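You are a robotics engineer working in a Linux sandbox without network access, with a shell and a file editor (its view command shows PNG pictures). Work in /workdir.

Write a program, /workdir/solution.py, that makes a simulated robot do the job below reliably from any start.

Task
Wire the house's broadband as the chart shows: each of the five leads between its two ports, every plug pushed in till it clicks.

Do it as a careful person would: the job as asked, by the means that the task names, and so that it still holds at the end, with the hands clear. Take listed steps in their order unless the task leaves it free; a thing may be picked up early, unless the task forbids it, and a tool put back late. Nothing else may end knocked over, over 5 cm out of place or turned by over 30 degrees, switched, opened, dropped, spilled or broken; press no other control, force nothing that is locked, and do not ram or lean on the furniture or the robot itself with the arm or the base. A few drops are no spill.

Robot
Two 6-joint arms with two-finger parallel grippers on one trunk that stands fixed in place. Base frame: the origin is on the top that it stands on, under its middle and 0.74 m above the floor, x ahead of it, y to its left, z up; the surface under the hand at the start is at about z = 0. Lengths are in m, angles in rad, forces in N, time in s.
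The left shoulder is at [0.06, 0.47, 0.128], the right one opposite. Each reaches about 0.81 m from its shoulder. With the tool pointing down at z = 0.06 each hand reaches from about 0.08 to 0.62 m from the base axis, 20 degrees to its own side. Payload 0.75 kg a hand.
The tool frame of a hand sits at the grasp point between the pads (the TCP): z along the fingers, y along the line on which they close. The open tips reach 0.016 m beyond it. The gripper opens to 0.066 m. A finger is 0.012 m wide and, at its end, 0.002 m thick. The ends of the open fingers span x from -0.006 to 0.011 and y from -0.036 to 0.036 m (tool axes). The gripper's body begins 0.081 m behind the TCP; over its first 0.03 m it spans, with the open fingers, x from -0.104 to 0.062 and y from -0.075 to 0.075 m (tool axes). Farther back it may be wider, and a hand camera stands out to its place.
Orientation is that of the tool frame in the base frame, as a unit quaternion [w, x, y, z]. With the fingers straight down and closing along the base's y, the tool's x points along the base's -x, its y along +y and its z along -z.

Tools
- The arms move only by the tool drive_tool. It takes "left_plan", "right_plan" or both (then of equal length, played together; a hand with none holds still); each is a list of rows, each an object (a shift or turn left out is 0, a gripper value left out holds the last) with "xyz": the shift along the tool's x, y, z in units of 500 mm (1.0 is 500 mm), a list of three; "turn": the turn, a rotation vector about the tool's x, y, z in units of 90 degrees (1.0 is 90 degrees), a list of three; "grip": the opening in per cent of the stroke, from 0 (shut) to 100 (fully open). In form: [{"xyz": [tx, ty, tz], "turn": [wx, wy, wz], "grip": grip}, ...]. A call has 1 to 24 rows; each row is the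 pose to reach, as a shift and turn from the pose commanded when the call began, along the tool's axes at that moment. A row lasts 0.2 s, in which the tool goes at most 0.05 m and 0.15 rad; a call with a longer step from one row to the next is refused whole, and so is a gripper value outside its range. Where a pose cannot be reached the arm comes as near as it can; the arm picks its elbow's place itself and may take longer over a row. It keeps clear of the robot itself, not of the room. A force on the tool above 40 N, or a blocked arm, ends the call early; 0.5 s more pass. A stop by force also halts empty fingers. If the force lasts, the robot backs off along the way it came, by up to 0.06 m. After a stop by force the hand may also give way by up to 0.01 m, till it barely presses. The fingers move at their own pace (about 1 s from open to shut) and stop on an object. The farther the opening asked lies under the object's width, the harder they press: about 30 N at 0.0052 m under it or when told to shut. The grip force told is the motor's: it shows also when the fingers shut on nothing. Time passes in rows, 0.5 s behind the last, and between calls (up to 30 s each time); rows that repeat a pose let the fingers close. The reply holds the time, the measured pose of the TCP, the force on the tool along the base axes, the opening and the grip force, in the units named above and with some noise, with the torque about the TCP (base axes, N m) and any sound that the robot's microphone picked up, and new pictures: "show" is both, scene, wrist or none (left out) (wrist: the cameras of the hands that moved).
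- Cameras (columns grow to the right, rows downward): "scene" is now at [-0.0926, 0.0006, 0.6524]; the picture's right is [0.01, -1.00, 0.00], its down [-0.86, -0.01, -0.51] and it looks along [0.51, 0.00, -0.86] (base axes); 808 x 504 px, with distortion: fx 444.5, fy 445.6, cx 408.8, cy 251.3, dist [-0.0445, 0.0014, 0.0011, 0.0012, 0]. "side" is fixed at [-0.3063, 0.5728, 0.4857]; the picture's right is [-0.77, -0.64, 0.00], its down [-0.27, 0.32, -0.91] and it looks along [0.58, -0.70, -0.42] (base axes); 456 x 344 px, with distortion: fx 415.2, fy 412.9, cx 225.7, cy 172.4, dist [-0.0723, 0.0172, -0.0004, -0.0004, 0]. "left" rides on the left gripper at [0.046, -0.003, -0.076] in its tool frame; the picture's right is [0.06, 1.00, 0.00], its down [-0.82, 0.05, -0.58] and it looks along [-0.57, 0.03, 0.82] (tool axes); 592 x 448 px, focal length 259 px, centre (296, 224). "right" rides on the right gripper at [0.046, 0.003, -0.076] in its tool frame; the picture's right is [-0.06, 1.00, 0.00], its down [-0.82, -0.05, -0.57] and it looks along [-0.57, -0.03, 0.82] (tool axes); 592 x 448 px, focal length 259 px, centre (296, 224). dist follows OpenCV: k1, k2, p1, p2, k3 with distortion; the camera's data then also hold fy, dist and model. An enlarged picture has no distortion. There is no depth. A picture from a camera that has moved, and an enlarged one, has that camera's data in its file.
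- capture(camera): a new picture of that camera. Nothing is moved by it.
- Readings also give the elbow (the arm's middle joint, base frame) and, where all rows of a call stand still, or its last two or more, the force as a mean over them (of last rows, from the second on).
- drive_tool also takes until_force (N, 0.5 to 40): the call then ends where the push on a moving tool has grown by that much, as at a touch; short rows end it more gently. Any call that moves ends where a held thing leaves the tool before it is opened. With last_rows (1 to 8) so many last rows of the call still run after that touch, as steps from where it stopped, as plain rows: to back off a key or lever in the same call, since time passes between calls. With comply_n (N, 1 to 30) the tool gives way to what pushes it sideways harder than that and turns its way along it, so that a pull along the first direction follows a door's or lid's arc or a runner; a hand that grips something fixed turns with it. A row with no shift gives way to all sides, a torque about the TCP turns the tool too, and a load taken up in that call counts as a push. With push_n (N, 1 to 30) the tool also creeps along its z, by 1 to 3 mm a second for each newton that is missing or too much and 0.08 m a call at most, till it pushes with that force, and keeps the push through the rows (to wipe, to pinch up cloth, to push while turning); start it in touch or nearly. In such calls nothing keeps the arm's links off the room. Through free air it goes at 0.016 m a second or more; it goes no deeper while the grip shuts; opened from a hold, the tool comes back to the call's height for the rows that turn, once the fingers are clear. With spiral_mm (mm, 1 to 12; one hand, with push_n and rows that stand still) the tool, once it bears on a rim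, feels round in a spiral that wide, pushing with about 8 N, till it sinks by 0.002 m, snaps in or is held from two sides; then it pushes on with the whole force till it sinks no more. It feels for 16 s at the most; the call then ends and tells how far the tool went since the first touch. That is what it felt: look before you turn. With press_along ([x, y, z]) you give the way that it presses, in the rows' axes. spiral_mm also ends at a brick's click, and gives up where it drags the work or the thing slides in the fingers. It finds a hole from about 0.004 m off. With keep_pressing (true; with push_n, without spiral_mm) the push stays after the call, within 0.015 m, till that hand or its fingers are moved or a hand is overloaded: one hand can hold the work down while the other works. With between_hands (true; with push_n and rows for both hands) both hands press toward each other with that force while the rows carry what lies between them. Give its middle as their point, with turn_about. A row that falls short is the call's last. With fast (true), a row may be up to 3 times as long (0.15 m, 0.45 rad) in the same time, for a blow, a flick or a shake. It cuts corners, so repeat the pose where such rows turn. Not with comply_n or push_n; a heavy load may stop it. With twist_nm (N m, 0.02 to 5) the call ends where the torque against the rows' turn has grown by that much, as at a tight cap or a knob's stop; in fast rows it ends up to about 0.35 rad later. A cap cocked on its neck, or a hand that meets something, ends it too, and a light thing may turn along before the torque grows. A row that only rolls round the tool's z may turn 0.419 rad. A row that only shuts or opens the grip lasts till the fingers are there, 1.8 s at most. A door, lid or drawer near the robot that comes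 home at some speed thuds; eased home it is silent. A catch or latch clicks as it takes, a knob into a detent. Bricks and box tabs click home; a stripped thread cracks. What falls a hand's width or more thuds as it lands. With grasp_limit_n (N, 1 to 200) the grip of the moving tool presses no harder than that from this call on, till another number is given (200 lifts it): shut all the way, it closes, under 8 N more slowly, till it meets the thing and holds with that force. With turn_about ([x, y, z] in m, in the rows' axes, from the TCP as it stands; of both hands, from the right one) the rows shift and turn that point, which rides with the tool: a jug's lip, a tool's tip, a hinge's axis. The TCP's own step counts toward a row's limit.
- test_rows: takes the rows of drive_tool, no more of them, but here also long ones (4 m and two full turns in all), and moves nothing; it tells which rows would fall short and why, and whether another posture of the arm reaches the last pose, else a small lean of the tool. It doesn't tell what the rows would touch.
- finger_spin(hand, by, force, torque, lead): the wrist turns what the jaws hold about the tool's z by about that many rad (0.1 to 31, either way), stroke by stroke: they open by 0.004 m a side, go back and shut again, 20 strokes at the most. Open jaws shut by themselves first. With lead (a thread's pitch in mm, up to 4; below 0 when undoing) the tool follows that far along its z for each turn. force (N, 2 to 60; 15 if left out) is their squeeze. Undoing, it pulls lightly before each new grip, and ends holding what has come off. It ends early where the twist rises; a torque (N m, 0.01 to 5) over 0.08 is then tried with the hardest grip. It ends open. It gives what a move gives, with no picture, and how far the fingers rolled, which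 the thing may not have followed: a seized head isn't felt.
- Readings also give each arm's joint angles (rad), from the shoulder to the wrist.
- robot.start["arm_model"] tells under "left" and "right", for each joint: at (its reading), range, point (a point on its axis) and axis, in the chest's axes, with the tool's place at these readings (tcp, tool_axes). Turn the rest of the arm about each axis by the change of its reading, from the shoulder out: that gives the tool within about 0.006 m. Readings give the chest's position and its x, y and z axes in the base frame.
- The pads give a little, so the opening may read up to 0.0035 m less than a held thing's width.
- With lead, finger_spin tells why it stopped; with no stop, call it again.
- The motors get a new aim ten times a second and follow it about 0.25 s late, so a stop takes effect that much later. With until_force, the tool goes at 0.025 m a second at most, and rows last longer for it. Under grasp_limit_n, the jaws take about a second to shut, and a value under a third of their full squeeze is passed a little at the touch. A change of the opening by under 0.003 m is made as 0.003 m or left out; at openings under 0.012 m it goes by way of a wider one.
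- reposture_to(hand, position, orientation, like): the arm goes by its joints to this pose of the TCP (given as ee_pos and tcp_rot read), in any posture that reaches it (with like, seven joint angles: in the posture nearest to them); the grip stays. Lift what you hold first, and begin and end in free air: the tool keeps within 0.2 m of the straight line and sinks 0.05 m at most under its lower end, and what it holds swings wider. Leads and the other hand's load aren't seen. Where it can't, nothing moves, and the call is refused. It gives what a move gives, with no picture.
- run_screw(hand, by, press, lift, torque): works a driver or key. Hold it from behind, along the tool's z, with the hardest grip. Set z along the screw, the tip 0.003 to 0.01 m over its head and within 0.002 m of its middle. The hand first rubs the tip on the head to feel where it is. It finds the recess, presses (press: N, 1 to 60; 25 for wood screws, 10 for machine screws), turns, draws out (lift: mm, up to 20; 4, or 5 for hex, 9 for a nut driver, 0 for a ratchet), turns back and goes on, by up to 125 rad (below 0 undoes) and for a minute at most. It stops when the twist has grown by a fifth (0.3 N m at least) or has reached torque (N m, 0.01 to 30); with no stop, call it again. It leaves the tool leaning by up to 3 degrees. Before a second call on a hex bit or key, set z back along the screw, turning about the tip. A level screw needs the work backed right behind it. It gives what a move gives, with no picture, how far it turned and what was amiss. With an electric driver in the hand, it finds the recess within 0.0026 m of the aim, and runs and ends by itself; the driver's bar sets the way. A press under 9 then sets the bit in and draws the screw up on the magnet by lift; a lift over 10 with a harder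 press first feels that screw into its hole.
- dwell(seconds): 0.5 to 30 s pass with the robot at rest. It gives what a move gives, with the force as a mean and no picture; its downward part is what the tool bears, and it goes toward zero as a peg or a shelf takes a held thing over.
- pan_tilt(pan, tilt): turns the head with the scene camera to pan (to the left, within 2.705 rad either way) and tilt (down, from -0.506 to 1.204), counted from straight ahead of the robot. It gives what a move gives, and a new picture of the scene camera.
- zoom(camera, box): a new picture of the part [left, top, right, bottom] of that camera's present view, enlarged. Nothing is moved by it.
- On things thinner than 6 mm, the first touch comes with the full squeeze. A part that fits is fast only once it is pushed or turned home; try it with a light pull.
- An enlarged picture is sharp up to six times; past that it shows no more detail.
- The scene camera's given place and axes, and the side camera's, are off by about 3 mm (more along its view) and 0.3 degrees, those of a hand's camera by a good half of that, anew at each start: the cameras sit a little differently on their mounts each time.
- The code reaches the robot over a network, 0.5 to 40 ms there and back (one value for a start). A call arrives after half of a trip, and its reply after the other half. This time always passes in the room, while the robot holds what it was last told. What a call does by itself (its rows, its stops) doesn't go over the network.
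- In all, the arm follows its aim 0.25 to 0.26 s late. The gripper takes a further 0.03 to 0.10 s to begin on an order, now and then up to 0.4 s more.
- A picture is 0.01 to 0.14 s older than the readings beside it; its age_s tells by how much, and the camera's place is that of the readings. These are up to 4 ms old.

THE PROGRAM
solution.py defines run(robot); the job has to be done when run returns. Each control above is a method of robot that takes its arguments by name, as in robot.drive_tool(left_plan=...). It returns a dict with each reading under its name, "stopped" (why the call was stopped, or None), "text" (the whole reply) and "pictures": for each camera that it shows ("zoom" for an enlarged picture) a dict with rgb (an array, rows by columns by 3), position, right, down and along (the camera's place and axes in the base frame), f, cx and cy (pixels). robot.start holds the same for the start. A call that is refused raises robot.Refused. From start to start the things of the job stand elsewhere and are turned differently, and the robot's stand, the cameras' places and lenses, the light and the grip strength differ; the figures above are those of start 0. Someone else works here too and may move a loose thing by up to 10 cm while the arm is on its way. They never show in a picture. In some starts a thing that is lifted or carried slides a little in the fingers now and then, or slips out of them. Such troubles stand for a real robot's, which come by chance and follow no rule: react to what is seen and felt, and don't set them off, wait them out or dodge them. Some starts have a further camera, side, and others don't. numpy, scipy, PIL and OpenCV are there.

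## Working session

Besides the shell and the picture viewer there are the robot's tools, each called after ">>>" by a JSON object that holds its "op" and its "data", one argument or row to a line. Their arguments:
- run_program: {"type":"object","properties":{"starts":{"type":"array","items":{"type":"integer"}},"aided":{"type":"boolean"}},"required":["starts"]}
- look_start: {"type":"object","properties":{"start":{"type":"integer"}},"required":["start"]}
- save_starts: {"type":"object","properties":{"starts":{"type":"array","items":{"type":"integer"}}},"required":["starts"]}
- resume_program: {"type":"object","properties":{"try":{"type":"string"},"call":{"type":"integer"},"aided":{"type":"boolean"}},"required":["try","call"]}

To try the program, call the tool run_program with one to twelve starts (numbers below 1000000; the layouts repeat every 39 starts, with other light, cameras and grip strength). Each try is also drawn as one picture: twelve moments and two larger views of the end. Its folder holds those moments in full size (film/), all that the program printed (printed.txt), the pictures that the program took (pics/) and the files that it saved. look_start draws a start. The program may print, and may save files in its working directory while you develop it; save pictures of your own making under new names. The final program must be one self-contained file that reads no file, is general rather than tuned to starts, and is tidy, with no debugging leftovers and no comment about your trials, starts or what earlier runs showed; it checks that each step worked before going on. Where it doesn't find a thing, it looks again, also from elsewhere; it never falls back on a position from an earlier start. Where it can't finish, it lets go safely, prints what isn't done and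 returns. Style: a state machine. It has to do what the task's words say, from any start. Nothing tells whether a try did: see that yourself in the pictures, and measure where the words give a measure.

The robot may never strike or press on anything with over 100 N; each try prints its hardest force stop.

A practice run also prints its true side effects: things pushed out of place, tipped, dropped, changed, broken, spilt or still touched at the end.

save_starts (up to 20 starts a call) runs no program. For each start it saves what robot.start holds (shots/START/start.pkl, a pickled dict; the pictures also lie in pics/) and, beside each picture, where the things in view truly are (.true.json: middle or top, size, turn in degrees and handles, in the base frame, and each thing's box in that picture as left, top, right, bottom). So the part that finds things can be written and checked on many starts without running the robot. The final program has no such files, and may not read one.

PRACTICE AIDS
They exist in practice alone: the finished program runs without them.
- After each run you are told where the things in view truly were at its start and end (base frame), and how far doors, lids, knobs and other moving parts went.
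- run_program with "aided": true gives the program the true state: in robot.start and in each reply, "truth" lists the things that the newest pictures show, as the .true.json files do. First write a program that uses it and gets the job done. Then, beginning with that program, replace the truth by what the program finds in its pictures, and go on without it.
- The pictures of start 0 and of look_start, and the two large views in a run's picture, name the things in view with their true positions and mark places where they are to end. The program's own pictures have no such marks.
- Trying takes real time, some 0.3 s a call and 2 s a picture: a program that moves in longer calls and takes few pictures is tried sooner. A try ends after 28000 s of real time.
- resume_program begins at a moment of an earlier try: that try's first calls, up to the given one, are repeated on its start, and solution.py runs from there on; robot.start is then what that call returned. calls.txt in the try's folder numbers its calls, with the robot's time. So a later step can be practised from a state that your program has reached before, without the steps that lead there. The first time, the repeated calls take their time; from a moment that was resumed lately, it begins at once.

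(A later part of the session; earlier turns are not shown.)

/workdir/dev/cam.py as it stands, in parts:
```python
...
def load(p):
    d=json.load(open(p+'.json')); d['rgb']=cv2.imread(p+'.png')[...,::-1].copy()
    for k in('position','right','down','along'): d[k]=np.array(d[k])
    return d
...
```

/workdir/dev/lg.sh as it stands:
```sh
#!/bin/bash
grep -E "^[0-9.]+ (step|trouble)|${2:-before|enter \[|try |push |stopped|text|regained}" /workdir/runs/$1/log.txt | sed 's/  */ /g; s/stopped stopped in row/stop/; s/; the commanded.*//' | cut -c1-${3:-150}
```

View /workdir/start0/pics/000_scene.png

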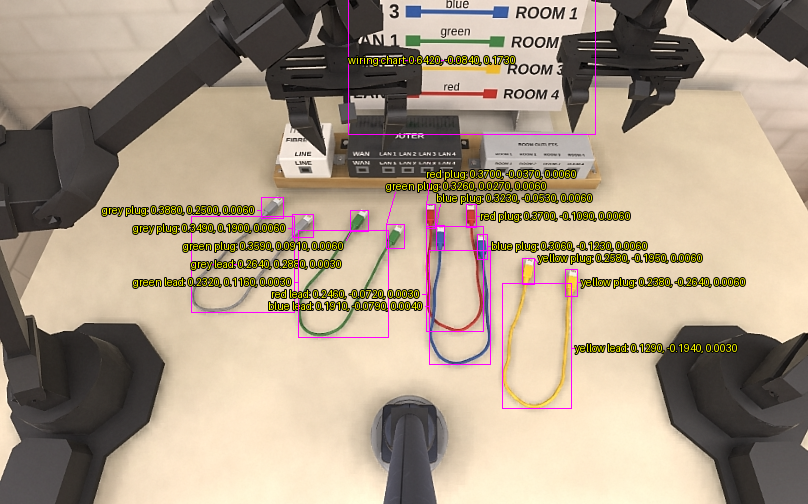

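```bash
cd /workdir; dev/lg.sh 016_start0 'before|push |down|width' 130 | awk '{print}' | head -150
```

```text
25.0 step grey LINE left False 
 39.1 down [0.6 -0.9 -1.4 0.9 -2.1 -0.7] [-7.8 5.5 15.7] 
 40.0 width 0.0129 
 51.2 before [-1.0 0.4 0.3 -0.2 -0.6 -0.2] 
 56.7 push 6 [7.0 -0.0 -0.2 -0.5 -0.0 -0.0] [-8.7 0.7 -0.3] False 
 57.8 push 9 [8.5 -0.1 -0.3 -0.3 0.4 -0.3] [-13.4 0.7 -1.3] False 
 59.0 push 12 [11.8 -0.1 -0.2 -0.4 0.3 0.1] [-14.7 -1. -1.5] True 
67.3 step grey WAN left False 
 80.4 down [11.6 3.9 41.9 0.0 -2.6 1.3] [-10.3 7.4 11.9] 
80.4 trouble descend the fingers did not get down beside the plug 
88.7 step red LAN 2 left False 
 103.8 down [-0.5 0.3 -0.0 -0.6 -0.9 -1.8] [ 3.9 -9. -1.2] 
 105.0 width 0.0129 
 118.6 before [-0.8 0.1 -0.4 -1.8 -1.5 -0.3] 
 138.6 before [-1.2 0.7 -0.1 -1.9 -0.5 -1.6] 
 158.6 before [-1.8 -0.1 -0.3 -1.5 1.4 -1.4] 
 178.5 before [-0.0 -0.7 1.4 -1.7 0.4 -0.9] 
186.9 trouble enter the plug did not go into LAN 2 
198.9 step grey WAN left False 
 212.7 down [9.2 2.5 43.0 -0.4 -1.7 0.7] [-9.9 7. 13.4] 
212.7 trouble descend the fingers did not get down beside the plug 
221.2 step green LAN 1 left False 
 236.3 down [-0.8 0.0 1.3 -3.4 -1.3 -2.2] [-4. 2.8 10.2] 
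 237.4 width 0.0129 
 251.8 before [-4.0 -0.6 -0.2 -1.9 0.2 -1.3] 
 259.0 push 6 [6.7 0.2 -0.3 1.1 -0.2 1.0] [-8.3 2.3 -0.6] False 
 260.4 push 9 [9.8 0.1 -0.3 0.8 -0.2 0.9] [-9.5 -4.6 0. ] False 
 261.7 push 12 [13.7 0.2 -0.4 0.4 -0.4 0.3] [-14.3 -6.7 2.2] True 
270.6 step green ROOM 2 right False 
 287.3 down [0.1 0.2 0.5 1.3 0.2 1.4] [ 3. 8. -1.2] 
 288.3 width 0.0129 
289.8 trouble lift the plug does not sit in the fingers as it should 
302.6 step blue ROOM 1 right False 
 319.2 down [-1.0 -0.3 0.2 2.7 5.0 -0.4] [ 0. 0.5 -0.7] 
 320.2 width 0.0129 
 334.9 before [-5.8 -0.1 0.7 2.3 0.7 1.3] 
 355.2 before [-3.6 -0.1 0.1 2.4 0.4 1.5] 
 374.8 before [-6.3 -0.4 1.0 2.1 1.0 1.3] 
 396.1 before [-3.3 -0.3 0.6 2.0 -0.0 1.2] 
404.3 trouble enter the plug did not go into ROOM 1 
415.5 step yellow ROOM 3 right False 
 426.2 down [1.4 -0.7 0.1 -2.0 0.3 -1.1] [0.5 0.9 3. ] 
 427.3 width 0.0129 
 438.4 before [-1.9 -0.6 -0.1 -0.4 -0.1 -0.3] 
 441.8 push 6 [6.2 -0.6 -0.5 -0.0 0.3 0.0] [-7.3 0.1 -0.3] False 
 442.9 push 9 [8.1 -0.4 -0.3 0.3 0.1 -0.0] [-13.5 0.7 -0.1] False 
 444.1 push 12 [10.6 -0.4 -0.4 0.1 0.1 0.3] [-14.3 0.5 -0.7] False 
 445.0 push 13 [12.8 -0.6 -0.3 -0.0 -0.2 0.1] [-14.5 1. 0.7] True 
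453.6 step red ROOM 4 right False 
 468.8 down [0.9 0.4 -0.0 1.9 4.1 0.0] [ 1.4 1.9 -0.9] 
 469.8 width 0.0129 
 485.6 before [-1.0 -0.5 -0.4 -0.3 0.7 -0.3] 
 491.5 push 6 [4.7 -0.5 -0.9 0.0 0.5 0.2] [-6.6 3.2 -1.7] False 
 492.4 push 9 [7.2 -0.6 -0.3 0.6 -0.0 0.3] [-4.3 4.4 -6.2] False 
 493.4 push 12 [8.5 -0.4 -0.3 0.5 -0.1 0.0] [-11.9 2.7 -5.1] False 
 494.3 push 13 [9.0 -0.3 -0.6 0.5 -0.1 0.0] [-13.3 1.9 -5.4] False 
 495.4 push 17 [11.0 -0.5 -0.4 0.5 -0.1 -0.1] [-14.9 4.8 -4.4] False 
 496.6 push 21 [13.5 -0.6 -0.3 -0.0 -0.4 -0.0] [-15.9 6.1 -7.1] True 
505.1 step yellow LAN 4 right False 
 516.9 down [1.5 0.6 -0.1 0.1 0.1 0.0] [ 0.5 -0.2 2.8] 
 517.8 width 0.0129 
 534.5 before [-1.2 -0.8 -1.1 -0.5 1.3 -0.4] 
 540.1 push 6 [6.7 -0.1 -1.1 0.2 -0.2 0.2] [-6.2 3.4 0.2] False 
 541.3 push 9 [8.1 -0.3 -1.0 0.2 -0.3 0.3] [-12.2 -0.9 -3.1] False 
 542.6 push 12 [9.7 -0.5 -1.1 0.2 -0.2 -0.1] [-16.2 2.5 -2.3] False 
 543.5 push 13 [11.4 -0.3 -0.9 0.1 -0.2 -0.1] [-15.8 2.6 -3.1] False 
 544.6 push 17 [12.7 -0.4 -1.0 0.2 -0.2 -0.2] [ 1.5 0.8 -4.2] True 
554.1 step blue ROOM 1 right False 
 565.1 down [-1.1 -0.7 -0.6 -0.8 0.9 0.4] [-0.1 -0.2 3.7] 
 566.1 width 0.0129 
 578.1 before [0.3 -0.3 0.1 0.8 -0.8 0.2] 
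 597.0 before [-2.6 0.4 0.8 1.9 0.5 1.2] 
 616.4 before [-5.1 -1.1 -0.2 1.8 1.2 1.7] 
 636.3 before [-2.7 -0.1 0.2 2.6 1.1 1.1] 
645.3 trouble enter the plug did not go into ROOM 1 
656.2 step grey WAN left False 
 672.4 down [-1.2 -0.7 -0.4 -3.4 0.9 -1.3] [ 1.5 -5.6 1.3] 
 673.5 width 0.0129 
678.7 trouble carry WAN is not in sight 
690.6 step grey WAN left False 
 706.5 down [0.3 0.2 0.5 -2.7 -1.7 -1.7] [ 2.7 -4.7 -2.8] 
 707.7 width 0.0129 
 722.3 before [-5.0 2.2 -1.4 -0.4 1.8 -1.2] 
 729.3 push 6 [3.7 0.2 -0.2 0.1 -0.7 0.8] [-7.7 -1.8 -3.1] False 
 730.6 push 9 [4.8 0.4 0.0 0.6 -0.7 0.2] [-10.4 -0.8 -4.5] False 
 732.0 push 12 [7.3 0.6 0.5 0.8 -0.5 -0.4] [-11.7 -3.9 -4.2] False 
 733.1 push 13 [8.5 0.3 0.5 0.5 -0.1 -0.4] [-16.1 0.1 -2.9] False 
 734.2 push 17 [11.0 0.1 0.4 0.1 0.0 -0.4] [ 3.5 -1.8 -4.2] False 
 735.7 push 21 [11.1 0.2 0.4 0.0 0.2 -0.3] [ 1.1 -0.6 -3.1] False 
 737.0 push 25 [11.8 0.2 0.7 0.2 0.4 -0.7] [ 1.1 -0.3 -3.9] False 
 738.5 push 29 [11.9 0.3 0.7 0.1 0.5 -0.5] [ 2.1 -0.9 -3.6] False 
739.5 trouble push_home the plug did not click into WAN 
751.6 step blue ROOM 1 right False 
 764.4 down [-1.3 -0.3 0.7 2.7 0.9 1.6] [ 2.4 4.2 -2.4] 
 765.5 width 0.0129 
 780.3 before [-1.8 0.0 1.1 2.0 0.7 1.2] 
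 800.6 before [-3.6 -0.9 1.0 2.1 0.7 1.2] 
 819.5 before [0.8 0.7 0.4 0.4 -0.1 0.1] 
 825.0 push 6 [4.1 -0.3 -0.5 0.0 0.1 0.1] [-7.2 -0.3 -1.1] False 
 826.1 push 9 [5.0 -0.3 -0.6 -0.3 -0.1 0.2] [-10.8 0.8 -0.3] False 
 827.3 push 12 [7.3 -0.5 -0.5 -0.5 -0.2 0.0] [-14. 2.5 -3.6] False 
 828.2 push 13 [7.7 -0.5 -0.5 -0.6 -0.1 0.2] [-12. 5.6 -4. ] False 
 829.6 push 17 [8.4 -0.6 -0.4 -0.5 -0.1 0.3] [-18.7 5.3 -3.1] False 
 830.7 push 21 [10.9 -0.3 -0.3 0.2 -0.3 0.1] [ 2.7 3.4 -0.1] False 
 832.1 push 25 [12.0 -0.4 0.2 0.1 -0.1 0.5] [1. 2. 2.4] False 
 833.5 push 29 [12.3 -0.4 0.3 0.0 0.3 0.7] [1.6 2.4 2.8] False 
834.5 trouble push_home the plug did not click into ROOM 1 
846.2 trouble survey too many tries 
```

```bash
cd /workdir; awk '$1+0>=320 && $1+0<=346' runs/016_start0/log.txt | sed 's/  */ /g' | cut -c1-260
```

```text
 320.2 width 0.0129 
320.2 state lift 
 321.7 held True 0.984 [0.3 -0.1 0.4 0.2 -4.8 -0.2] [1.0 -0.1 0.1 0.2 -4.8 -0.2] s066
321.7 state carry 
 325.1 nudge [-11.6 0.0 -22.1 0.0 6.9 -11.6] [-3.0 -0.0 -2.2 0.0 0.0 -9.1] [0.5 -9.1 -7.8 -6.0 7.5 5.1] [-14.7 1.2 -15.0 0.5 6.4 -19.6] [0.3 -11.4 -16.1 -6.0 8.7 2.5] [-0.9 -2.6 -3.0 -0.5 0.3 0.2]
 325.1 held True 0.974 [-0.2 0.0 0.1 0.1 0.1 -0.0] [0.8 -0.1 0.2 0.3 -4.8 -0.3] s067
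 325.1 sight 53 1 [-0.6 0.1 0.3 -0.0 -0.0 0.0] [-18.4 -2.5 -2.9 -0.3 0.4 0.2] s068
325.1 state line_up 
 326.3 nudge [-2.0 0.0 -9.7 0.0 0.0 0.0] [0.0 -0.0 0.0 0.0 -0.0 0.0] [0.3 -11.4 -16.1 -6.0 8.7 2.5] [-3.9 -0.3 -7.7 0.8 0.1 -7.6] [2.0 -10.7 -18.5 -7.5 8.6 10.8] [-1.8 -1.6 -0.3 -0.1 0.1 0.3]
 327.2 nudge [0.0 0.0 -3.1 -1.7 0.0 5.9] [0.0 -0.0 0.0 0.0 -0.0 0.0] [2.0 -10.7 -18.5 -7.5 8.6 10.8] [0.3 -0.3 -4.7 -1.3 -0.1 7.3] [1.5 -10.1 -18.1 -6.7 8.8 9.1] [-3.8 -0.6 1.4 0.2 -0.1 0.0]
 327.2 held True 0.966 [-0.1 0.0 0.1 0.0 -0.1 0.0] [0.7 -0.1 0.3 0.4 -4.9 -0.2] s069
 327.2 sight 42 1 [0.0 -0.0 -0.0 -0.0 -0.0 0.0] [-15.0 -0.6 1.5 0.2 -0.2 0.1] s070
 328.7 nudge [-13.5 0.0 0.0 23.9 -17.7 -29.1] [0.0 -0.0 0.0 9.3 -11.9 -5.7] [1.5 -10.1 -18.1 -6.7 8.8 9.1] [-13.8 0.1 -2.1 32.5 -20.6 -33.0] [1.7 -10.3 -14.8 -6.3 -0.6 7.3] [-1.4 1.7 0.9 1.5 0.5 0.5]
 329.9 nudge [-8.8 0.0 0.0 8.3 -2.6 -18.8] [0.0 -0.0 -0.0 0.0 0.0 0.0] [1.7 -10.3 -14.8 -6.3 -0.6 7.3] [-6.5 0.5 -1.8 0.2 -2.2 -6.1] [-1.2 -11.2 -13.2 2.7 -0.7 -6.4] [-1.1 0.5 1.2 1.5 0.4 0.5]
 331.1 nudge [-8.9 0.0 0.0 13.8 -6.8 -23.0] [0.0 -0.0 -0.0 0.0 0.0 0.0] [-1.2 -11.2 -13.2 2.7 -0.7 -6.4] [-7.8 -0.3 -0.4 16.8 -4.5 -33.1] [-3.3 -11.5 -12.5 0.7 -4.3 1.2] [-3.0 0.2 0.4 1.5 0.8 1.3]
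 332.0 nudge [-4.4 0.0 0.0 1.7 -5.0 0.0] [0.0 -0.0 -0.0 0.0 0.0 0.0] [-3.3 -11.5 -12.5 0.7 -4.3 1.2] [-3.5 -0.1 0.3 4.9 -9.8 5.6] [-2.0 -10.4 -12.9 -5.2 1.0 -0.4] [-1.9 0.5 0.8 2.3 0.8 0.9]
 333.0 nudge [-3.2 0.0 0.0 1.5 0.0 -10.1] [0.0 -0.0 -0.0 0.0 0.0 0.0] [-2.0 -10.4 -12.9 -5.2 1.0 -0.4] [-6.3 0.3 -0.2 4.8 -1.7 -18.8] [0.5 -11.0 -12.5 -8.3 2.5 8.0] [-2.1 -0.6 0.4 2.0 0.9 1.4]
 333.9 nudge [0.0 0.0 0.0 -2.7 -2.2 5.2] [0.0 -0.0 -0.0 -3.9 -1.5 3.4] [0.5 -11.0 -12.5 -8.3 2.5 8.0] [-0.3 0.1 0.0 -2.4 -0.6 10.8] [1.2 -11.1 -12.5 -12.0 -0.0 4.9] [-2.9 -1.0 0.6 2.3 0.8 0.9]
 334.9 nudge [0.0 0.0 0.0 0.0 -2.6 -6.1] [-0.0 -0.0 -0.0 0.0 0.0 -0.1] [1.2 -11.1 -12.5 -12.0 -0.0 4.9] [-0.1 -0.2 0.3 -0.2 -4.0 -4.2] [1.4 -10.7 -13.0 -11.7 1.3 4.0] [-3.2 -0.3 0.8 2.3 0.7 1.3]
 334.9 held True 0.974 [0.2 -0.0 -0.1 -0.0 0.0 -0.0] [0.9 -0.1 0.2 0.4 -4.8 -0.2] s071
 334.9 sight 24 1 [-0.0 0.2 -0.0 -0.0 -0.0 -0.0] [-5.8 -0.1 0.7 2.3 0.7 1.3] s072
 334.9 before [-5.8 -0.1 0.7 2.3 0.7 1.3] 
334.9 state enter 
 336.2 nudge [-12.4 0.0 0.0 11.0 -15.7 -20.4] [-0.9 -0.0 -0.0 3.5 0.0 0.0] [1.4 -10.7 -13.0 -11.7 1.3 4.0] [-12.5 0.4 -2.3 4.7 -16.5 -22.6] [0.0 -11.5 -10.4 -1.5 1.8 5.8] [-2.3 0.0 1.9 2.7 0.4 2.0]
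 336.2 enter [-0.8 0.0 1.9 2.7 0.4 2.0] [-2. -0.7 0.5] 
 337.3 nudge [-6.9 0.0 0.0 17.8 -3.6 -13.8] [0.0 -0.0 -0.0 0.0 0.0 0.0] [0.0 -11.5 -10.4 -1.5 1.8 5.8] [-5.4 0.9 -0.0 21.4 -3.1 -9.3] [-1.1 -11.2 -10.4 -6.5 1.3 1.7] [-5.0 0.0 0.8 3.4 1.1 1.5]
 337.3 enter [-1.5 0.0 0.8 3.4 1.1 1.5] [-0.6 0.3 0.3] 
 338.3 nudge [-4.3 0.0 0.0 0.0 -3.9 -10.8] [0.0 -0.0 -0.0 -0.0 0.0 0.0] [-1.1 -11.2 -10.4 -6.5 1.3 1.7] [-3.3 0.4 0.0 -2.7 -4.3 -5.7] [-1.9 -12.0 -10.4 -3.0 1.9 -4.7] [-4.1 -0.6 0.9 3.4 0.9 1.7]
 338.3 enter [0.4 -0.6 0.9 3.4 0.9 1.7] [-1.2 -0.6 1.1] 
 338.3 press 3 0.0134 
 340.4 try 3 [1.1 -2.6 -0.2 0.0 0.2 -0.7] [-9.2 -5.1 1.5] 
 340.4 press 5 -0.0156 
 341.8 try 5 [1.2 -2.5 -0.2 -1.5 -0.5 -1.5] [-13.7 -5.9 2.2] 
 341.8 press 7 -0.046 
 342.9 try 7 [1.2 -2.5 -0.1 -1.4 -0.5 -1.7] [-14.3 -0.5 1.4] 
 345.4 held True 0.991 [-0.0 0.0 0.0 0.0 -0.1 0.0] [0.9 -0.1 0.2 0.4 -5.0 -0.2] s073
 345.4 sight 62 1 [0.1 -0.3 0.2 0.0 0.0 0.0] [-27.8 -3.1 -15.6 -1.6 1.3 -0.1] s074
345.4 state line_up 
```

```bash
cd /workdir; python3 - <<'E'
import pickle,numpy as np
np.set_printoptions(precision=3,suppress=True,linewidth=200)
d=pickle.load(open('shots/0/start.pkl','rb'))
print(d.keys())
for s in ('left','right'):
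    for k,v in d['arm_model'][s].items(): print(s,k,np.array(v).tolist() if k in('at',) else np.array(v))
print(d['text'][:1500])
E
cat dev/t4.py
```

```text
dict_keys(['stopped', 'text', 'time_s', 'left_ee_pos', 'left_tcp_rot', 'left_wrist_force', 'left_wrist_torque', 'left_gripper_width', 'left_grip_force', 'left_joint angles', 'left_elbow', 'right_ee_pos', 'right_tcp_rot', 'right_wrist_force', 'right_wrist_torque', 'right_gripper_width', 'right_grip_force', 'right_joint angles', 'right_elbow', 'chest position', 'chest axes', 'head pan, tilt', 'pictures', 'arm_model'])
left at [1.07163, 0.45396, 0.0, 0.7491, -0.00017, 1.95774, 1.06605]
left range [[-3.054  3.054]
 [-1.815  1.222]
 [ 0.     0.   ]
 [ 0.035  3.107]
 [-3.054  3.054]
 [-1.833  2.199]
 [-3.054  3.054]]
left point [[ 0.06   0.47  -0.048]
 [ 0.06   0.47   0.   ]
 [ 0.06   0.47   0.   ]
 [ 0.149  0.307  0.243]
 [ 0.238  0.144  0.316]
 [ 0.283  0.062  0.351]
 [ 0.282  0.064  0.247]]
left axis [[ 0.     0.    -1.   ]
 [ 0.878  0.479  0.   ]
 [ 0.     0.     0.   ]
 [ 0.878  0.479  0.   ]
 [-0.447  0.819 -0.36 ]
 [ 0.878  0.479  0.   ]
 [ 0.009 -0.017  1.   ]]
left slides [False False False False False False False]
left tcp [0.281 0.065 0.152]
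left tool_axes [[-1.     0.005  0.008]
 [ 0.005  1.     0.017]
 [-0.008  0.017 -1.   ]]
right at [0.68399, 0.02566, 0.0, 1.43204, -0.00017, 1.6989, 0.6805]
right range [[-3.054  3.054]
 [-1.815  1.222]
 [ 0.     0.   ]
 [ 0.035  3.107]
 [-3.054  3.054]
 [-1.833  2.199]
 [-3.054  3.054]]
right point [[ 0.06  -0.47  -0.048]
 [ 0.06  -0.47   0.   ]
 [ 0.06  -0.47   0.   ]
 [ 0.112 -0.427  0.298]
 [ 0.266 -0.302  0.321]
 [ 0.343 -0.239  0.332]
 [ 0.342 -0.24   0.228]]
right axis [[ 0.     0.     1.   ]
 [-0.632  0.775  0.   ]
 [ 0.     0.     0.   ]
 [-0.632  0.775  0.   ]
 [ 0.77   0.628  0.113]
 [-0.632  0.775 -0.   ]
 [-0.012 -0.01  -1.   ]]
right slides [False False False False False False False]
right tcp [ 0.341 -0.241  0.133]
right tool_axes [[-1.    -0.003  0.011]
 [-0.003  1.    -0.01 ]
 [-0.011 -0.01  -1.   ]]
time_s: 0.0
left_ee_pos: [0.281, 0.0651, 0.2797]
left_tcp_rot: [-0.004, 0.003, 1.0, 0.009]
left_wrist_force: [0.0, -0.2, 0.4]
left_wrist_torque: [0.0, 0.01, 0.0]
left_gripper_width: 0.066
left_grip_force: 0.1
left_joint angles: [1.072, 0.454, 0.0, 0.749, 0.0, 1.958, 1.066]
left_elbow: [0.149, 0.308, 0.372]
right_ee_pos: [0.3409, -0.2409, 0.2605]
right_tcp_rot: [-0.005, -0.002, 1.0, -0.005]
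right_wrist_force: [0.0, 0.3, 0.7]
right_wrist_torque: [0.0, -0.04, 0.02]
right_gripper_width: 0.066
right_grip_force: 0.1
right_joint angles: [0.684, 0.026, 0.0, 1.433, 0.0, 1.698, 0.681]
right_elbow: [0.112, -0.4281, 0.4259]
chest position: [0.0001, 0.0, 0.128]
chest axes: [[1.0, 0.0, 0.0], [0.0, 1.0, 0.0], [0.0, 0.0, 1.0]]
head pan, tilt: [0.009, 1.035]
REC=[]
def run(robot):
    for side,y in(('left',.1),('right',-.2)):
        A=Arm(robot,side);A.park()
        T=pose((.36,y,.1),tool_turn(30*DEG));A.go(T)
        def st(w):
            q=np.array(A.reply[side+'_joint angles'])[JOINTS]
            REC.append(dict(side=side,w=w,aim=A.aim,read=A.read,q=q,F=A.force,M=np.array(A.reply[side+'_wrist_torque']),t=A.reply['time_s']))
            print(w,(q-q0)*1000,np.round(A.lead()*1000,1),_f(difference(A.aim,A.read)),file=LOG)
        q0=np.array(A.reply[side+'_joint angles'])[JOINTS]
        for k in range(6): A.drive([A.aim]);st('still')
        for k in range(3): A.note(robot.dwell(seconds=1.0));st('dwell')
        for k in range(14): A.drive([pose((.001,0,0))@A.aim]);st('x1')
        for k in range(8): A.drive([pose((.002*j/4,0,0))@A.aim for j in(1,2,3,4,4,4)]);st('x2slow')
        for k in range(8): A.drive([pose((0,.0005,0))@A.aim]);st('y.5')
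        for k in range(8): A.drive([pose((0,0,.001))@A.aim]);st('z1')
        for k in range(8): A.drive([A.aim@pose(turn=(0,0,.005))]);st('roll')
        A.park()
    pickle.dump(REC,open('rec.pkl','wb'))
```

```bash
cd /workdir; grep -l "spiral\|push_n" dev/*.py; grep -h "spiral\|push_n" runs/*/calls.txt | cut -c1-200 | head; tail -20 runs/007_start0/printed.txt | cut -c1-250; ls runs/016_start0 | head -20; head -30 runs/016_start0/calls.txt | cut -c1-200
```

```text
dev/an3.py
dev/an4.py
dev/t2.py
Traceback (most recent call last):
  File "solution.py", line 641, in run
    view,h=A.look();data['hand'].append(('board',A.side,view,h,A.tool,A.camera))
           ~~~~~~^^
  File "solution.py", line 597, in look
    view = View(self.picture())
                ~~~~~~~~~~~~^^
  File "solution.py", line 591, in picture
    self.note(reply)
    ~~~~~~~~~^^^^^^^
  File "solution.py", line 492, in note
    w, x, y, z = reply[side + "_tcp_rot"]
                 ~~~~~^^^^^^^^^^^^^^^^^^^
KeyError: 'left_tcp_rot'
calls.txt
film
film.png
log.txt
pics
printed.txt
s001_fingers.jpg
s002_calibrated.jpg
s003_fingers.jpg
s004_calibrated.jpg
s005_survey.jpg
s006_plug.jpg
s007_plug.jpg
s008_held.jpg
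s009_held.jpg
s010_sight.jpg
s011_held.jpg
s012_sight.jpg
s013_held.jpg
s014_sight.jpg
1 3.4 s drive_tool
2 4.1 s drive_tool
3 4.8 s reposture_to
4 7.2 s drive_tool
5 7.9 s drive_tool
6 8.7 s reposture_to
7 9.8 s pan_tilt
8 9.8 s zoom
9 10.2 s zoom
10 10.5 s zoom
11 14.0 s drive_tool
12 14.1 s zoom
13 18.3 s drive_tool
14 19.0 s drive_tool
15 19.1 s zoom
16 21.4 s drive_tool
17 21.4 s zoom
18 24.3 s drive_tool
19 25.0 s drive_tool
20 25.1 s zoom
21 25.1 s zoom
22 31.7 s drive_tool
23 31.8 s zoom
24 33.0 s drive_tool
25 33.9 s drive_tool
26 33.9 s zoom
27 35.8 s drive_tool
28 37.2 s drive_tool
29 38.1 s drive_tool
30 39.1 s drive_tool
```

```bash
cd /workdir; cat dev/t2.py; cat dev/an3.py dev/an4.py; for r in 005_start0 006_start0 006_start6; do echo == $r; cut -c1-220 runs/$r/printed.txt | head -40; done
```

```text
def run(robot):
    L,R,B=setup(robot)
    th=truth(robot)
    for A,col,name in((R,'yellow','ROOM 3'),(L,'grey','LINE'),(L,'grey','WAN'),(L,'green','LAN 1'),(R,'red','ROOM 4')):
        if name in('LINE','ROOM 3'): calib(A,B)
        th=truth(robot)
        ps=[t for t in th if t['name']==col+' plug' and t['centre'][2]<.02]
        t=max(ps,key=lambda t:A.sign*t['centre'][1])
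        P=flat_pose(*t['centre'],(t['yaw']+90)*DEG)@pose((.0105,0,0))
        held=pick(A,P,col);held=inhand(A,held,col)
        port=port_pose(B,name);tip=pose((.013,0,0))
        at=lambda d:port@pose((-d,0,0))
        A.go(at(.05)@inv(held@tip),at(.02)@inv(held@tip),pace=.025)
        v,h=sight(A,B,name,held,[3*MM]*3+[1*DEG]*3);held=inhand(A,held,col,v,h)
        A.settle(held@tip,at(.012),[2*MM,.7*MM,.7*MM]+[.025]*3,3)
        sight(A,B,name,held,[1*MM]*3+[.5*DEG]*3)
        A.settle(held@tip,at(.003),[1.5*MM,.5*MM,.5*MM]+[.025]*3,4)
        sight(A,B,name,held,[.7*MM]*3+[.3*DEG]*3)
        ax=held[:3,0]
        def st(w): log('   ',w,fmt(difference(port,A.tool@held@tip)),A.force,A.width,A.reply['time_s'],A.reply[A.side+'_wrist_torque'],A.reply['stopped'],extra(A))
        A.nudge(held@tip,at(-.002),np.array([1.5*MM,.4*MM,.4*MM]+[.025]*3));st('enter')
        for f in(3,3,3,6,6):
            aim,lead=press_aim(A,held@tip,f);A.drive(A.line(A.aim,aim,.008));st(f)
        if difference(port,A.tool@held@tip)[0]<.004:
            A.drive(A.line(A.aim,A.read,.01))
            A.drive([A.aim]*2,push_n=9,press_along=ax.tolist(),spiral_mm=3);st('spiral');A.aim=A.read
        if difference(port,A.tool@held@tip)[0]>.004:
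          if name=='WAN':
            for k in range(3):
              A.drive([A.aim]*15,push_n=10+10*k,press_along=ax.tolist(),comply_n=2);st('comply')
              if 'snap' in A.reply['text']: break
            A.aim=A.read
          else:
           for f in(9,12,15,18,21,24,27,30):
            aim,lead=press_aim(A,held@tip,f);A.drive(A.line(A.aim,aim,.008));st(f)
            if A.reply['stopped']: A.aim=A.read
            if 'snap' in A.reply['text'] or A.reply['stopped']: break
        v,h=sight(A,B,name,held,[.7*MM]*3+[.3*DEG]*3)
        A.drive(A.line(A.aim,A.read,.01));st('relax')
        A.grip(.03);st('open')
        v,h=A.look(move(port,[-.01,0,0]),3);snap(v,tag='open')
        A.go(pose((-.015,0,.05))@A.tool,pace=.015)
        A.go(pose((0,0,.04))@A.tool,pose((0.24,A.sign*0.45,0.22),tool_turn(0)),opening=OPEN)
        log([(t['centre'],t['yaw']) for t in truth(robot) if t['name']==col+' plug'])
    pickle.dump((REC,{A.side:A.chain.__dict__ for A in(L,R)}),open('rec.pkl','wb'))
from vis import *
globals().update(src())
REC,ch=pickle.load(open(sys.argv[1]+'/rec.pkl','rb'))
C={}
for s in ch: C[s]=Chain.__new__(Chain);C[s].__dict__.update(ch[s])
for i,r in enumerate(REC):
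    if 'heard' in r['text']: print(i,r['t'],[l for l in r['text'].split('\n') if 'heard' in l])
for side in C:
    X=[];Y=[]
    for r in REC:
        if r['side']!=side or r['stop']: continue
        c=C[side];q=c.inverse(r['read'],r['q']);a=c.inverse(r['aim'],r['q'])
        if a is None or q is None: continue
        J=c.forward(q)[1];X.append(a-q);Y.append(-J.T@np.r_[r['F'],r['M']])
    X=np.array(X);Y=np.array(Y)
    for j in range(6):
        A=np.c_[X[:,j],np.ones(len(X))];k=np.linalg.lstsq(A,Y[:,j],rcond=None)[0]
        print(side,j,'K,b',k,'res',np.std(A@k-Y[:,j]).round(3),'range',X[:,j].min().round(3),X[:,j].max().round(3))
print([r['text'] for r in REC if 'spiral_mm' in r['opt']][2])
from vis import *
globals().update(src())
REC,ch=pickle.load(open(sys.argv[1]+'/rec.pkl','rb'))
C={}
for s in ch: C[s]=Chain.__new__(Chain);C[s].__dict__.update(ch[s])
for i,r in enumerate(REC):
    if not(norm(r['F'])>9 or 'spiral_mm' in r['opt'] or i<14): continue
    c=C[r['side']];q=c.inverse(r['read'],r['q']);a=c.inverse(r['aim'],r['q'])
    J=c.forward(q)[1]
    print(i,r['side'][0],'lead',((a-q)*1000).round(0),'tau',-J.T@np.r_[r['F'],r['M']],'M',r['M'])
== 005_start0
right go [ 0.39 -0.21  0.05] err [1.  0.6 0. ] rot [0.41 0.09 0.23] F [-1.7, -1.5, 1.8] w 0.0129 None t 20.8
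steps
right go [ 0.39  -0.209  0.05 ] err [ 1.3 -0.1  0.1] rot [0.41 0.09 0.23] F [-2.4, -1.6, 0.8] w 0.0129 None t 21.5
right go [ 0.39  -0.208  0.05 ] err [ 1.5 -0.2  1. ] rot [0.55 0.09 0.15] F [-2.0, -2.7, -0.3] w 0.0129 None t 22.2
right go [ 0.39  -0.207  0.05 ] err [3.  1.  1.4] rot [ 0.69 -0.02  0.07] F [-2.7, -3.5, -0.8] w 0.0129 None t 23.0
right go [ 0.39  -0.206  0.05 ] err [3.3 0.7 0.8] rot [ 0.66 -0.02  0.18] F [-2.9, -3.0, 0.7] w 0.0129 None t 23.7
right go [ 0.39  -0.205  0.05 ] err [2.6 0.6 1. ] rot [ 0.63 -0.02  0.29] F [-2.6, -2.9, 0.0] w 0.0129 None t 24.5
right go [ 0.39  -0.204  0.05 ] err [2.1 0.8 0.6] rot [ 0.77 -0.02  0.21] F [-1.9, -3.6, 0.9] w 0.0129 None t 25.2
right go [ 0.39  -0.202  0.05 ] err [ 2.   0.9 -0.3] rot [0.66 0.09 0.18] F [-2.4, -4.0, -0.2] w 0.0129 None t 25.9
right go [ 0.39  -0.204  0.05 ] err [ 2.   2.9 -0.3] rot [0.66 0.09 0.18] F [-0.5, -0.8, 0.7] w 0.0129 None t 26.7
right go [ 0.39  -0.206  0.05 ] err [ 2.3  4.1 -0.3] rot [0.69 0.09 0.07] F [0.7, 1.7, 0.4] w 0.0129 None t 27.4
right go [ 0.39  -0.208  0.05 ] err [ 2.   3.8 -2. ] rot [0.47 0.2  0.01] F [1.9, 2.3, -1.0] w 0.0129 None t 28.1
right go [ 0.39 -0.21  0.05] err [ 2.4  4.2 -2.5] rot [ 0.36  0.34 -0.02] F [1.5, 2.3, -0.4] w 0.0129 None t 28.9
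right go [ 0.39  -0.212  0.05 ] err [ 2.1  4.1 -4.4] rot [ 0.25  0.45 -0.05] F [2.3, 2.5, -1.0] w 0.0129 None t 29.6
right go [ 0.39  -0.214  0.05 ] err [ 1.6  3.8 -5.6] rot [0.11 0.57 0.03] F [3.4, 3.9, -2.1] w 0.0129 None t 30.4
right go [ 0.39  -0.216  0.05 ] err [ 1.   4.  -5.5] rot [0.11 0.68 0.03] F [3.5, 3.8, -1.6] w 0.0129 None t 31.1
right go [ 0.39  -0.218  0.05 ] err [ 1.9  3.5 -5.1] rot [0.11 0.57 0.03] F [1.9, 4.0, -1.4] w 0.0129 None t 31.8
right go [ 0.39  -0.214  0.05 ] err [ 0.9  0.7 -5.3] rot [0.02 0.57 0.36] F [-1.0, -0.5, -1.7] w 0.0129 None t 32.6
right go [ 0.39 -0.21  0.05] err [ 1.3  0.1 -2.7] rot [0.35 0.34 0.45] F [-0.5, -1.9, -1.5] w 0.0129 None t 33.3
right go [ 0.39  -0.21   0.051] err [ 2.3  1.1 -1.9] rot [0.44 0.34 0.12] F [-1.4, -2.9, -1.6] w 0.0129 None t 34.0
right go [ 0.39  -0.21   0.052] err [ 2.3  1.3 -2.8] rot [0.38 0.34 0.34] F [-1.5, -2.1, -1.7] w 0.0129 None t 34.8
right go [ 0.39  -0.21   0.053] err [ 2.   0.8 -4. ] rot [0.3  0.45 0.2 ] F [-0.4, -1.4, -1.7] w 0.0129 None t 35.5
right go [ 0.39  -0.21   0.054] err [ 1.6  1.  -5. ] rot [0.19 0.45 0.17] F [-0.2, -1.0, -2.2] w 0.0129 None t 36.2
right go [ 0.39  -0.21   0.055] err [ 1.3  0.7 -6.2] rot [0.08 0.45 0.14] F [0.3, 0.1, -3.2] w 0.0129 None t 37.0
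right go [ 0.39  -0.21   0.056] err [ 1.2  0.6 -7.2] rot [0.08 0.45 0.14] F [0.2, 0.4, -2.1] w 0.0129 None t 37.7
right go [ 0.39  -0.21   0.058] err [ 1.   0.3 -8.7] rot [-0.17  0.82  0.19] F [0.7, -0.3, -4.2] w 0.0129 None t 38.5
right go [ 0.39  -0.21   0.056] err [ 1.   0.3 -6.7] rot [-0.14  0.82  0.08] F [1.0, 0.9, -2.5] w 0.0129 None t 39.2
right go [ 0.39  -0.21   0.054] err [ 1.5  0.7 -4.4] rot [-0.06  0.57  0.22] F [0.4, 0.1, -1.7] w 0.0129 None t 39.9
right go [ 0.39  -0.21   0.052] err [ 2.3  1.5 -1.9] rot [0.19 0.34 0.17] F [-0.1, 0.0, 0.2] w 0.0129 None t 40.7
right go [ 0.39 -0.21  0.05] err [2.8 2.2 0.5] rot [0.44 0.2  0.12] F [-1.0, -0.6, 0.7] w 0.0129 None t 41.4
right go [ 0.39  -0.21   0.048] err [3.8 3.3 3.2] rot [ 0.8  -0.13  0.1 ] F [-0.7, -0.3, 1.4] w 0.0129 None t 42.1
right go [ 0.39  -0.21   0.046] err [4.2 3.8 4.6] rot [ 0.92 -0.16  0.13] F [0.1, -0.1, 1.9] w 0.0129 None t 42.9
right go [ 0.39  -0.21   0.044] err [4.3 3.7 5.3] rot [ 0.92 -0.27  0.13] F [-0.6, 0.6, 1.9] w 0.0129 None t 43.6
right go [ 0.39  -0.21   0.042] err [4.6 4.1 4.2] rot [ 0.89 -0.16  0.24] F [-0.4, -0.4, 1.7] w 0.0129 None t 44.4
right go [ 0.39  -0.21   0.046] err [4.4 4.1 0. ] rot [ 0.74 -0.13  0.32] F [0.9, 1.4, -0.7] w 0.0129 None t 45.1
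right go [ 0.39 -0.21  0.05] err [ 2.4  2.4 -5.1] rot [0.13 0.45 0.39] F [0.5, 0.5, -2.6] w 0.0129 None t 45.8
right go [ 0.391 -0.21   0.05 ] err [ 1.4  2.4 -5.2] rot [0.13 0.45 0.39] F [0.5, 0.5, -2.2] w 0.0129 None t 46.6
right go [ 0.392 -0.21   0.05 ] err [ 0.8  2.5 -4.7] rot [0.13 0.45 0.39] F [-0.5, -0.9, -2.3] w 0.0129 None t 47.3
right go [ 0.393 -0.21   0.05 ] err [ 0.1  2.5 -4.5] rot [0.1  0.45 0.5 ] F [-1.0, -1.1, -2.3] w 0.0129 None t 48.0
right go [ 0.394 -0.21   0.05 ] err [ 0.1  2.3 -4. ] rot [0.13 0.45 0.39] F [-1.1, -1.7, -2.5] w 0.0129 None t 48.8
== 006_start0
left go [0.25 0.36 0.25] err [-0.5 -1.6 -0.6] rot [-0.46 -0.11  0.23] F [2.7, -1.9, 2.6] w 0.066 None t 2.2
right go [ 0.25 -0.36  0.25] err [ 1.3  0.7 -0.2] rot [ 0.34 -0.23  0.11] F [2.7, 1.7, 2.1] w 0.066 None t 3.5
right go [ 0.39 -0.25  0.07] err [-4.5 -1.1  2.1] rot [ 0.12  0.4  -0.56] F [-2.6, -2.4, 0.6] w 0.066 None t 6.6
right go [ 0.3884 -0.2423  0.0713] err [-2.6 -2.1  1.5] rot [ 0.26 -0.32 -0.14] F [-2.9, -3.1, -1.1] w 0.066 None t 7.3
right go [ 0.3934 -0.247   0.0647] err [-2.6 -1.8  2.1] rot [ 0.13  0.32 -0.03] F [-3.5, -1.9, 1.6] w 0.066 None t 8.0
right go [ 0.3867 -0.2511  0.0628] err [ 1.   0.8 -0.6] rot [-0.14  0.03 -0.31] F [1.8, 2.6, 0.1] w 0.066 None t 8.8
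right go [ 0.3869 -0.2482  0.0626] err [-1.  -0.8 -0.8] rot [-0.13  0.25 -0.28] F [-0.3, -1.4, -0.3] w 0.066 None t 9.5
right go [ 0.3828 -0.2508  0.0648] err [ 1.1  1.5 -3.1] rot [ 0.02  0.6  -0.28] F [3.6, 2.1, -2.4] w 0.066 None t 10.2
right go [ 0.3903 -0.2481  0.0698] err [-3.6 -0.8 -3.8] rot [-0.1   0.62 -0.19] F [-1.0, -0.8, -1.8] w 0.066 None t 11.0
right go [ 0.384  -0.2408  0.0766] err [-1.8 -2.4 -6.5] rot [-0.68  0.84  0.02] F [1.1, 0.1, -2.9] w 0.066 None t 11.7
right go [ 0.3922 -0.2324  0.0846] err [-1.4 -2.5 -0.3] rot [-0.33  0.11 -0.13] F [-2.0, -1.8, -0.6] w 0.066 None t 12.5
right go [ 0.3997 -0.2505  0.0872] err [ 0.1 -0.7 -2.7] rot [-0.5   0.41  0.  ] F [3.7, 2.7, -0.8] w 0.066 None t 13.2
right go [ 0.3903 -0.2556  0.0705] err [-0.   0.3 -1.8] rot [-0.35  0.72 -0.22] F [3.7, 3.7, -1.0] w 0.066 None t 13.9
right go [ 0.4093 -0.239   0.0781] err [-1.6 -1.2  1.1] rot [ 0.29 -0.1  -0.39] F [-2.2, -1.6, -0.7] w 0.066 None t 14.7
right go [ 0.41  -0.248  0.09 ] err [-1.   1.1 -6.5] rot [-0.    0.75 -0.09] F [2.7, 1.4, -2.6] w 0.066 None t 15.4
right go [ 0.41   -0.2461  0.0794] err [ 0.2 -0.2  3.8] rot [ 0.22 -0.28 -0.41] F [-0.2, -0.1, 1.8] w 0.066 None t 16.1
right go [ 0.41   -0.2397  0.09  ] err [-0.8 -1.6 -1.3] rot [ 0.25 -0.43  0.01] F [-3.3, -3.0, -0.4] w 0.066 None t 16.9
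right go [ 0.4061 -0.2427  0.0875] err [-0.1  0.7 -2.5] rot [-0.34  0.11 -0.07] F [2.5, 2.8, -0.3] w 0.066 None t 17.6
right go [ 0.3876 -0.2606  0.09  ] err [-0.8  1.4 -5.5] rot [-0.35  0.57 -0.09] F [2.9, 3.6, -0.6] w 0.066 None t 18.4
right go [ 0.3816 -0.2626  0.09  ] err [-0.2  1.5 -4.2] rot [ 0.12  0.5  -0.13] F [3.4, 3.9, -1.7] w 0.066 None t 19.1
right go [ 0.3834 -0.2611  0.088 ] err [-1.8  0.9 -3.2] rot [-0.52  0.65 -0.43] F [2.8, 3.2, -0.2] w 0.066 None t 19.8
right go [ 0.3886 -0.2536  0.0892] err [-2.9 -1.3 -0.8] rot [-0.36  0.27  0.19] F [-2.3, -2.4, 0.7] w 0.066 None t 20.6
right go [ 0.3885 -0.2546  0.0835] err [-0.9  1.8  3.8] rot [ 0.45 -0.08  0.03] F [0.2, 0.3, 2.3] w 0.066 None t 21.3
right go [ 0.3893 -0.2532  0.0841] err [-1.5  1.1  2.3] rot [ 0.15 -0.33 -0.  ] F [-1.2, 0.8, 0.9] w 0.066 None t 22.1
right go [ 0.3951 -0.2645  0.0882] err [-0.8 -0.1 -3.1] rot [-0.5   0.29 -0.12] F [3.0, 2.4, -0.5] w 0.066 None t 22.8
right go [ 0.3982 -0.2667  0.0626] err [-0.7  1.7  5.5] rot [ 0.47 -0.33 -0.23] F [-0.6, -0.1, 2.6] w 0.066 None t 23.5
right go [ 0.3964 -0.264   0.062 ] err [ 0.4 -0.   4.2] rot [ 0.59 -0.45 -0.46] F [-0.3, -0.4, 1.4] w 0.066 None t 24.3
right go [ 0.3949 -0.2678  0.0512] err [0.1 2.6 5.4] rot [ 0.49 -0.38 -0.16] F [0.5, 0.4, 1.6] w 0.066 None t 25.0
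right go [ 0.3937 -0.2615  0.0539] err [-0.1 -1.3  0.8] rot [ 0.2   0.1  -0.36] F [-1.5, -2.1, 0.6] w 0.066 None t 25.8
right go [ 0.4059 -0.2592  0.0674] err [-3.6  0.6 -0.7] rot [ 0.14 -0.31  0.01] F [-3.6, -2.0, -1.2] w 0.066 None t 26.6
right go [ 0.4006 -0.2558  0.0639] err [0.3 1.4 2.5] rot [ 0.46 -0.51 -0.04] F [0.8, -0.1, 2.2] w 0.066 None t 27.3
right go [ 0.3966 -0.2602  0.071 ] err [-3.1  0.1 -7.9] rot [-0.48  0.52  0.04] F [-0.3, 0.5, -3.6] w 0.066 None t 28.0
right go [ 0.3947 -0.2625  0.0683] err [-1.6  0.9 -6. ] rot [-0.62  0.81 -0.04] F [3.0, 3.8, -0.4] w 0.066 None t 28.8
right go [ 0.3786 -0.2677  0.0629] err [ 0.1  0.6 -3.3] rot [-0.25  0.78 -0.19] F [3.0, 3.5, -0.7] w 0.066 None t 29.5
right go [ 0.365  -0.2563  0.0736] err [-1.7 -1.5 -6.8] rot [-0.4   0.87 -0.13] F [0.6, -0.3, -2.9] w 0.066 None t 30.2
right go [ 0.3853 -0.2537  0.09  ] err [-1.2 -0.9  0.3] rot [0.04 0.04 0.01] F [-1.9, -2.6, -0.4] w 0.066 None t 31.0
right go [ 0.3928 -0.2532  0.0803] err [-1.1 -1.1 -0.2] rot [ 0.43 -0.37 -0.02] F [-2.9, -3.7, -0.4] w 0.066 None t 31.7
right go [ 0.3846 -0.2446  0.0727] err [2.3 0.4 3.7] rot [-0.01 -0.49 -0.07] F [0.5, 0.5, 1.8] w 0.066 None t 32.7
right go [ 0.383  -0.2504  0.0688] err [0.9 1.7 0.6] rot [ 0.13  0.18 -0.14] F [1.2, 1.8, 0.7] w 0.066 None t 33.4
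right go [ 0.3782 -0.2592  0.0642] err [ 0.9 -0.1 -4.2] rot [-0.36  0.51 -0.28] F [2.9, 2.1, -1.3] w 0.066 None t 34.1
== 006_start6
left go [0.25 0.36 0.25] err [ 1.5 -2.6  1.9] rot [-0.34 -0.34  0.23] F [2.2, -0.4, 1.0] w 0.0659 None t 1.8
right go [ 0.25 -0.36  0.25] err [ 1.9 -1.1  0. ] rot [ 0.46 -0.34  0.11] F [3.7, 2.4, 1.7] w 0.0659 None t 3.7
right go [ 0.39 -0.25  0.07] err [-4.3 -2.7  1.4] rot [ 0.35  0.51 -0.51] F [-2.8, -2.0, 1.4] w 0.0659 None t 6.7
right go [ 0.3884 -0.2423  0.0713] err [-2.7 -1.7  1.6] rot [ 0.41  0.02 -0.34] F [-1.8, -3.0, 0.6] w 0.0659 None t 7.4
right go [ 0.3934 -0.247   0.0647] err [-4.  -0.1  1.7] rot [0.35 0.32 0.02] F [-3.3, -2.7, 0.6] w 0.0659 None t 8.1
right go [ 0.3867 -0.2511  0.0628] err [-0.4  0.3 -2.2] rot [-0.12  0.48 -0.43] F [3.5, 3.7, -1.8] w 0.0659 None t 8.8
right go [ 0.3869 -0.2482  0.0626] err [-1.4 -1.8 -2.9] rot [-0.18  0.62 -0.06] F [3.0, 2.7, -1.8] w 0.0659 None t 9.5
right go [ 0.3828 -0.2508  0.0648] err [-0.7  1.6 -3.2] rot [ 0.09  0.37 -0.03] F [3.4, 4.2, -2.1] w 0.0659 None t 10.2
right go [ 0.3903 -0.2481  0.0698] err [-3.7  1.8 -2. ] rot [0.44 0.27 0.05] F [-1.8, -1.5, -0.4] w 0.0659 None t 11.0
right go [ 0.384  -0.2408  0.0766] err [-2.4 -2.  -7.3] rot [-0.54  0.73 -0.07] F [1.2, 0.4, -2.7] w 0.0659 None t 11.8
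right go [ 0.3922 -0.2324  0.0846] err [-3.2 -0.8 -2. ] rot [0.21 0.11 0.11] F [-2.0, -2.0, -0.9] w 0.0659 None t 12.5
right go [ 0.3997 -0.2505  0.0872] err [-1.7  1.5 -4.2] rot [-0.05  0.54  0.1 ] F [2.8, 3.7, -1.5] w 0.0659 None t 13.2
right go [ 0.3903 -0.2556  0.0705] err [-3.2  2.3 -1.4] rot [-0.17  0.82  0.05] F [3.6, 3.0, -1.0] w 0.0659 None t 13.9
right go [ 0.4093 -0.239   0.0781] err [-5.2 -1.2  2. ] rot [ 0.85  0.02 -0.27] F [-1.9, -2.2, -0.4] w 0.0659 None t 14.6
right go [ 0.41  -0.248  0.09 ] err [-5.1  0.3 -6.4] rot [ 0.02  1.22 -0.21] F [1.6, 1.2, -3.4] w 0.0659 None t 15.3
right go [ 0.41   -0.2461  0.0794] err [-1.  -0.1  6.1] rot [ 0.64  0.08 -0.2 ] F [1.0, 0.5, 2.3] w 0.0659 None t 16.0
right go [ 0.41   -0.2397  0.09  ] err [-2.2 -2.9  0.7] rot [ 0.55 -0.08 -0.29] F [-3.1, -2.3, -0.8] w 0.0659 None t 16.8
right go [ 0.4061 -0.2427  0.0875] err [-0.1 -0.6 -0.4] rot [ 0.1   0.1  -0.45] F [3.0, 1.9, 0.5] w 0.0659 None t 17.6
right go [ 0.3876 -0.2606  0.09  ] err [-1.4  2.9 -4. ] rot [-0.15  0.57  0.07] F [2.8, 3.0, -0.8] w 0.0659 None t 18.3
right go [ 0.3816 -0.2626  0.09  ] err [ 0.6  1.2 -3.3] rot [ 0.35  0.38 -0.08] F [3.4, 2.5, -1.6] w 0.0659 None t 19.1
right go [ 0.3834 -0.2611  0.088 ] err [-1.   1.2 -3.6] rot [-0.12  0.54 -0.11] F [3.4, 3.6, -0.2] w 0.0659 None t 19.9
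right go [ 0.3886 -0.2536  0.0892] err [-2.1 -1.1 -0. ] rot [0.11 0.13 0.17] F [-3.2, -2.4, 0.2] w 0.0659 None t 20.6
right go [ 0.3885 -0.2546  0.0835] err [-0.4  1.4  2.5] rot [0.34 0.04 0.01] F [-0.7, -0.9, 1.9] w 0.0659 None t 21.3
right go [ 0.3893 -0.2532  0.0841] err [-1.2  0.4  1.8] rot [ 0.18 -0.11 -0.12] F [-1.8, -0.9, 1.1] w 0.0659 None t 22.0
right go [ 0.3951 -0.2645  0.0882] err [ 0.4  1.3 -3.2] rot [-0.08  0.26  0.09] F [4.8, 3.9, -0.8] w 0.0659 None t 22.7
right go [ 0.3982 -0.2667  0.0626] err [0.3 1.5 5.5] rot [ 1.01 -0.08  0.01] F [-0.1, 0.3, 1.6] w 0.0659 None t 23.4
right go [ 0.3964 -0.264   0.062 ] err [1.3 1.  4.5] rot [ 0.99 -0.56 -0.13] F [-0.4, -0.6, 0.6] w 0.0659 None t 24.2
right go [ 0.3949 -0.2678  0.0512] err [-0.2  2.4  5.1] rot [ 0.86 -0.16  0.28] F [-0.6, 0.6, 2.3] w 0.0659 None t 24.9
right go [ 0.3937 -0.2615  0.0539] err [-2.3 -1.7  0.8] rot [ 0.45  0.21 -0.42] F [-2.3, -1.9, -0.1] w 0.0659 None t 25.8
right go [ 0.4059 -0.2592  0.0674] err [-4.2 -0.7  0.5] rot [ 0.39 -0.08 -0.05] F [-2.2, -2.1, -0.1] w 0.0659 None t 26.5
right go [ 0.4006 -0.2558  0.0639] err [-0.4 -0.9  4.5] rot [ 0.73 -0.26 -0.21] F [-0.5, -1.7, 2.2] w 0.0659 None t 27.2
right go [ 0.3966 -0.2602  0.071 ] err [-3.8  0.1 -4.4] rot [-0.12  0.63 -0.01] F [-0.8, -0.1, -2.9] w 0.0659 None t 27.9
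right go [ 0.3947 -0.2625  0.0683] err [-0.6  1.5 -3.2] rot [0.06 0.68 0.1 ] F [3.5, 3.0, -1.8] w 0.0659 None t 28.6
right go [ 0.3786 -0.2677  0.0629] err [ 0.2 -1.3 -3. ] rot [-0.09  0.55 -0.39] F [3.5, 3.6, -0.9] w 0.0659 None t 29.4
right go [ 0.365  -0.2563  0.0736] err [-3.  -3.6 -6.4] rot [-0.08  0.98  0.06] F [0.5, 0.4, -3.6] w 0.0659 None t 30.1
right go [ 0.3853 -0.2537  0.09  ] err [-3.  -3.7  0.2] rot [ 0.39 -0.1  -0.04] F [-2.8, -2.7, -0.2] w 0.0659 None t 30.8
right go [ 0.3928 -0.2532  0.0803] err [-2.9 -2.5  0.6] rot [ 0.68 -0.15 -0.1 ] F [-2.9, -3.3, -0.3] w 0.0659 None t 31.5
right go [ 0.3846 -0.2446  0.0727] err [ 1.3 -0.3  4. ] rot [ 0.5  -0.38 -0.33] F [0.8, 0.0, 1.3] w 0.0659 None t 32.2
right go [ 0.383  -0.2504  0.0688] err [-1.2  1.1  0.2] rot [ 0.38  0.06 -0.21] F [2.5, 1.2, 0.0] w 0.0659 None t 32.9
right go [ 0.3782 -0.2592  0.0642] err [-0.6 -0.1 -3.6] rot [-0.13  0.87 -0.25] F [4.2, 2.8, -1.6] w 0.0659 None t 33.6
```

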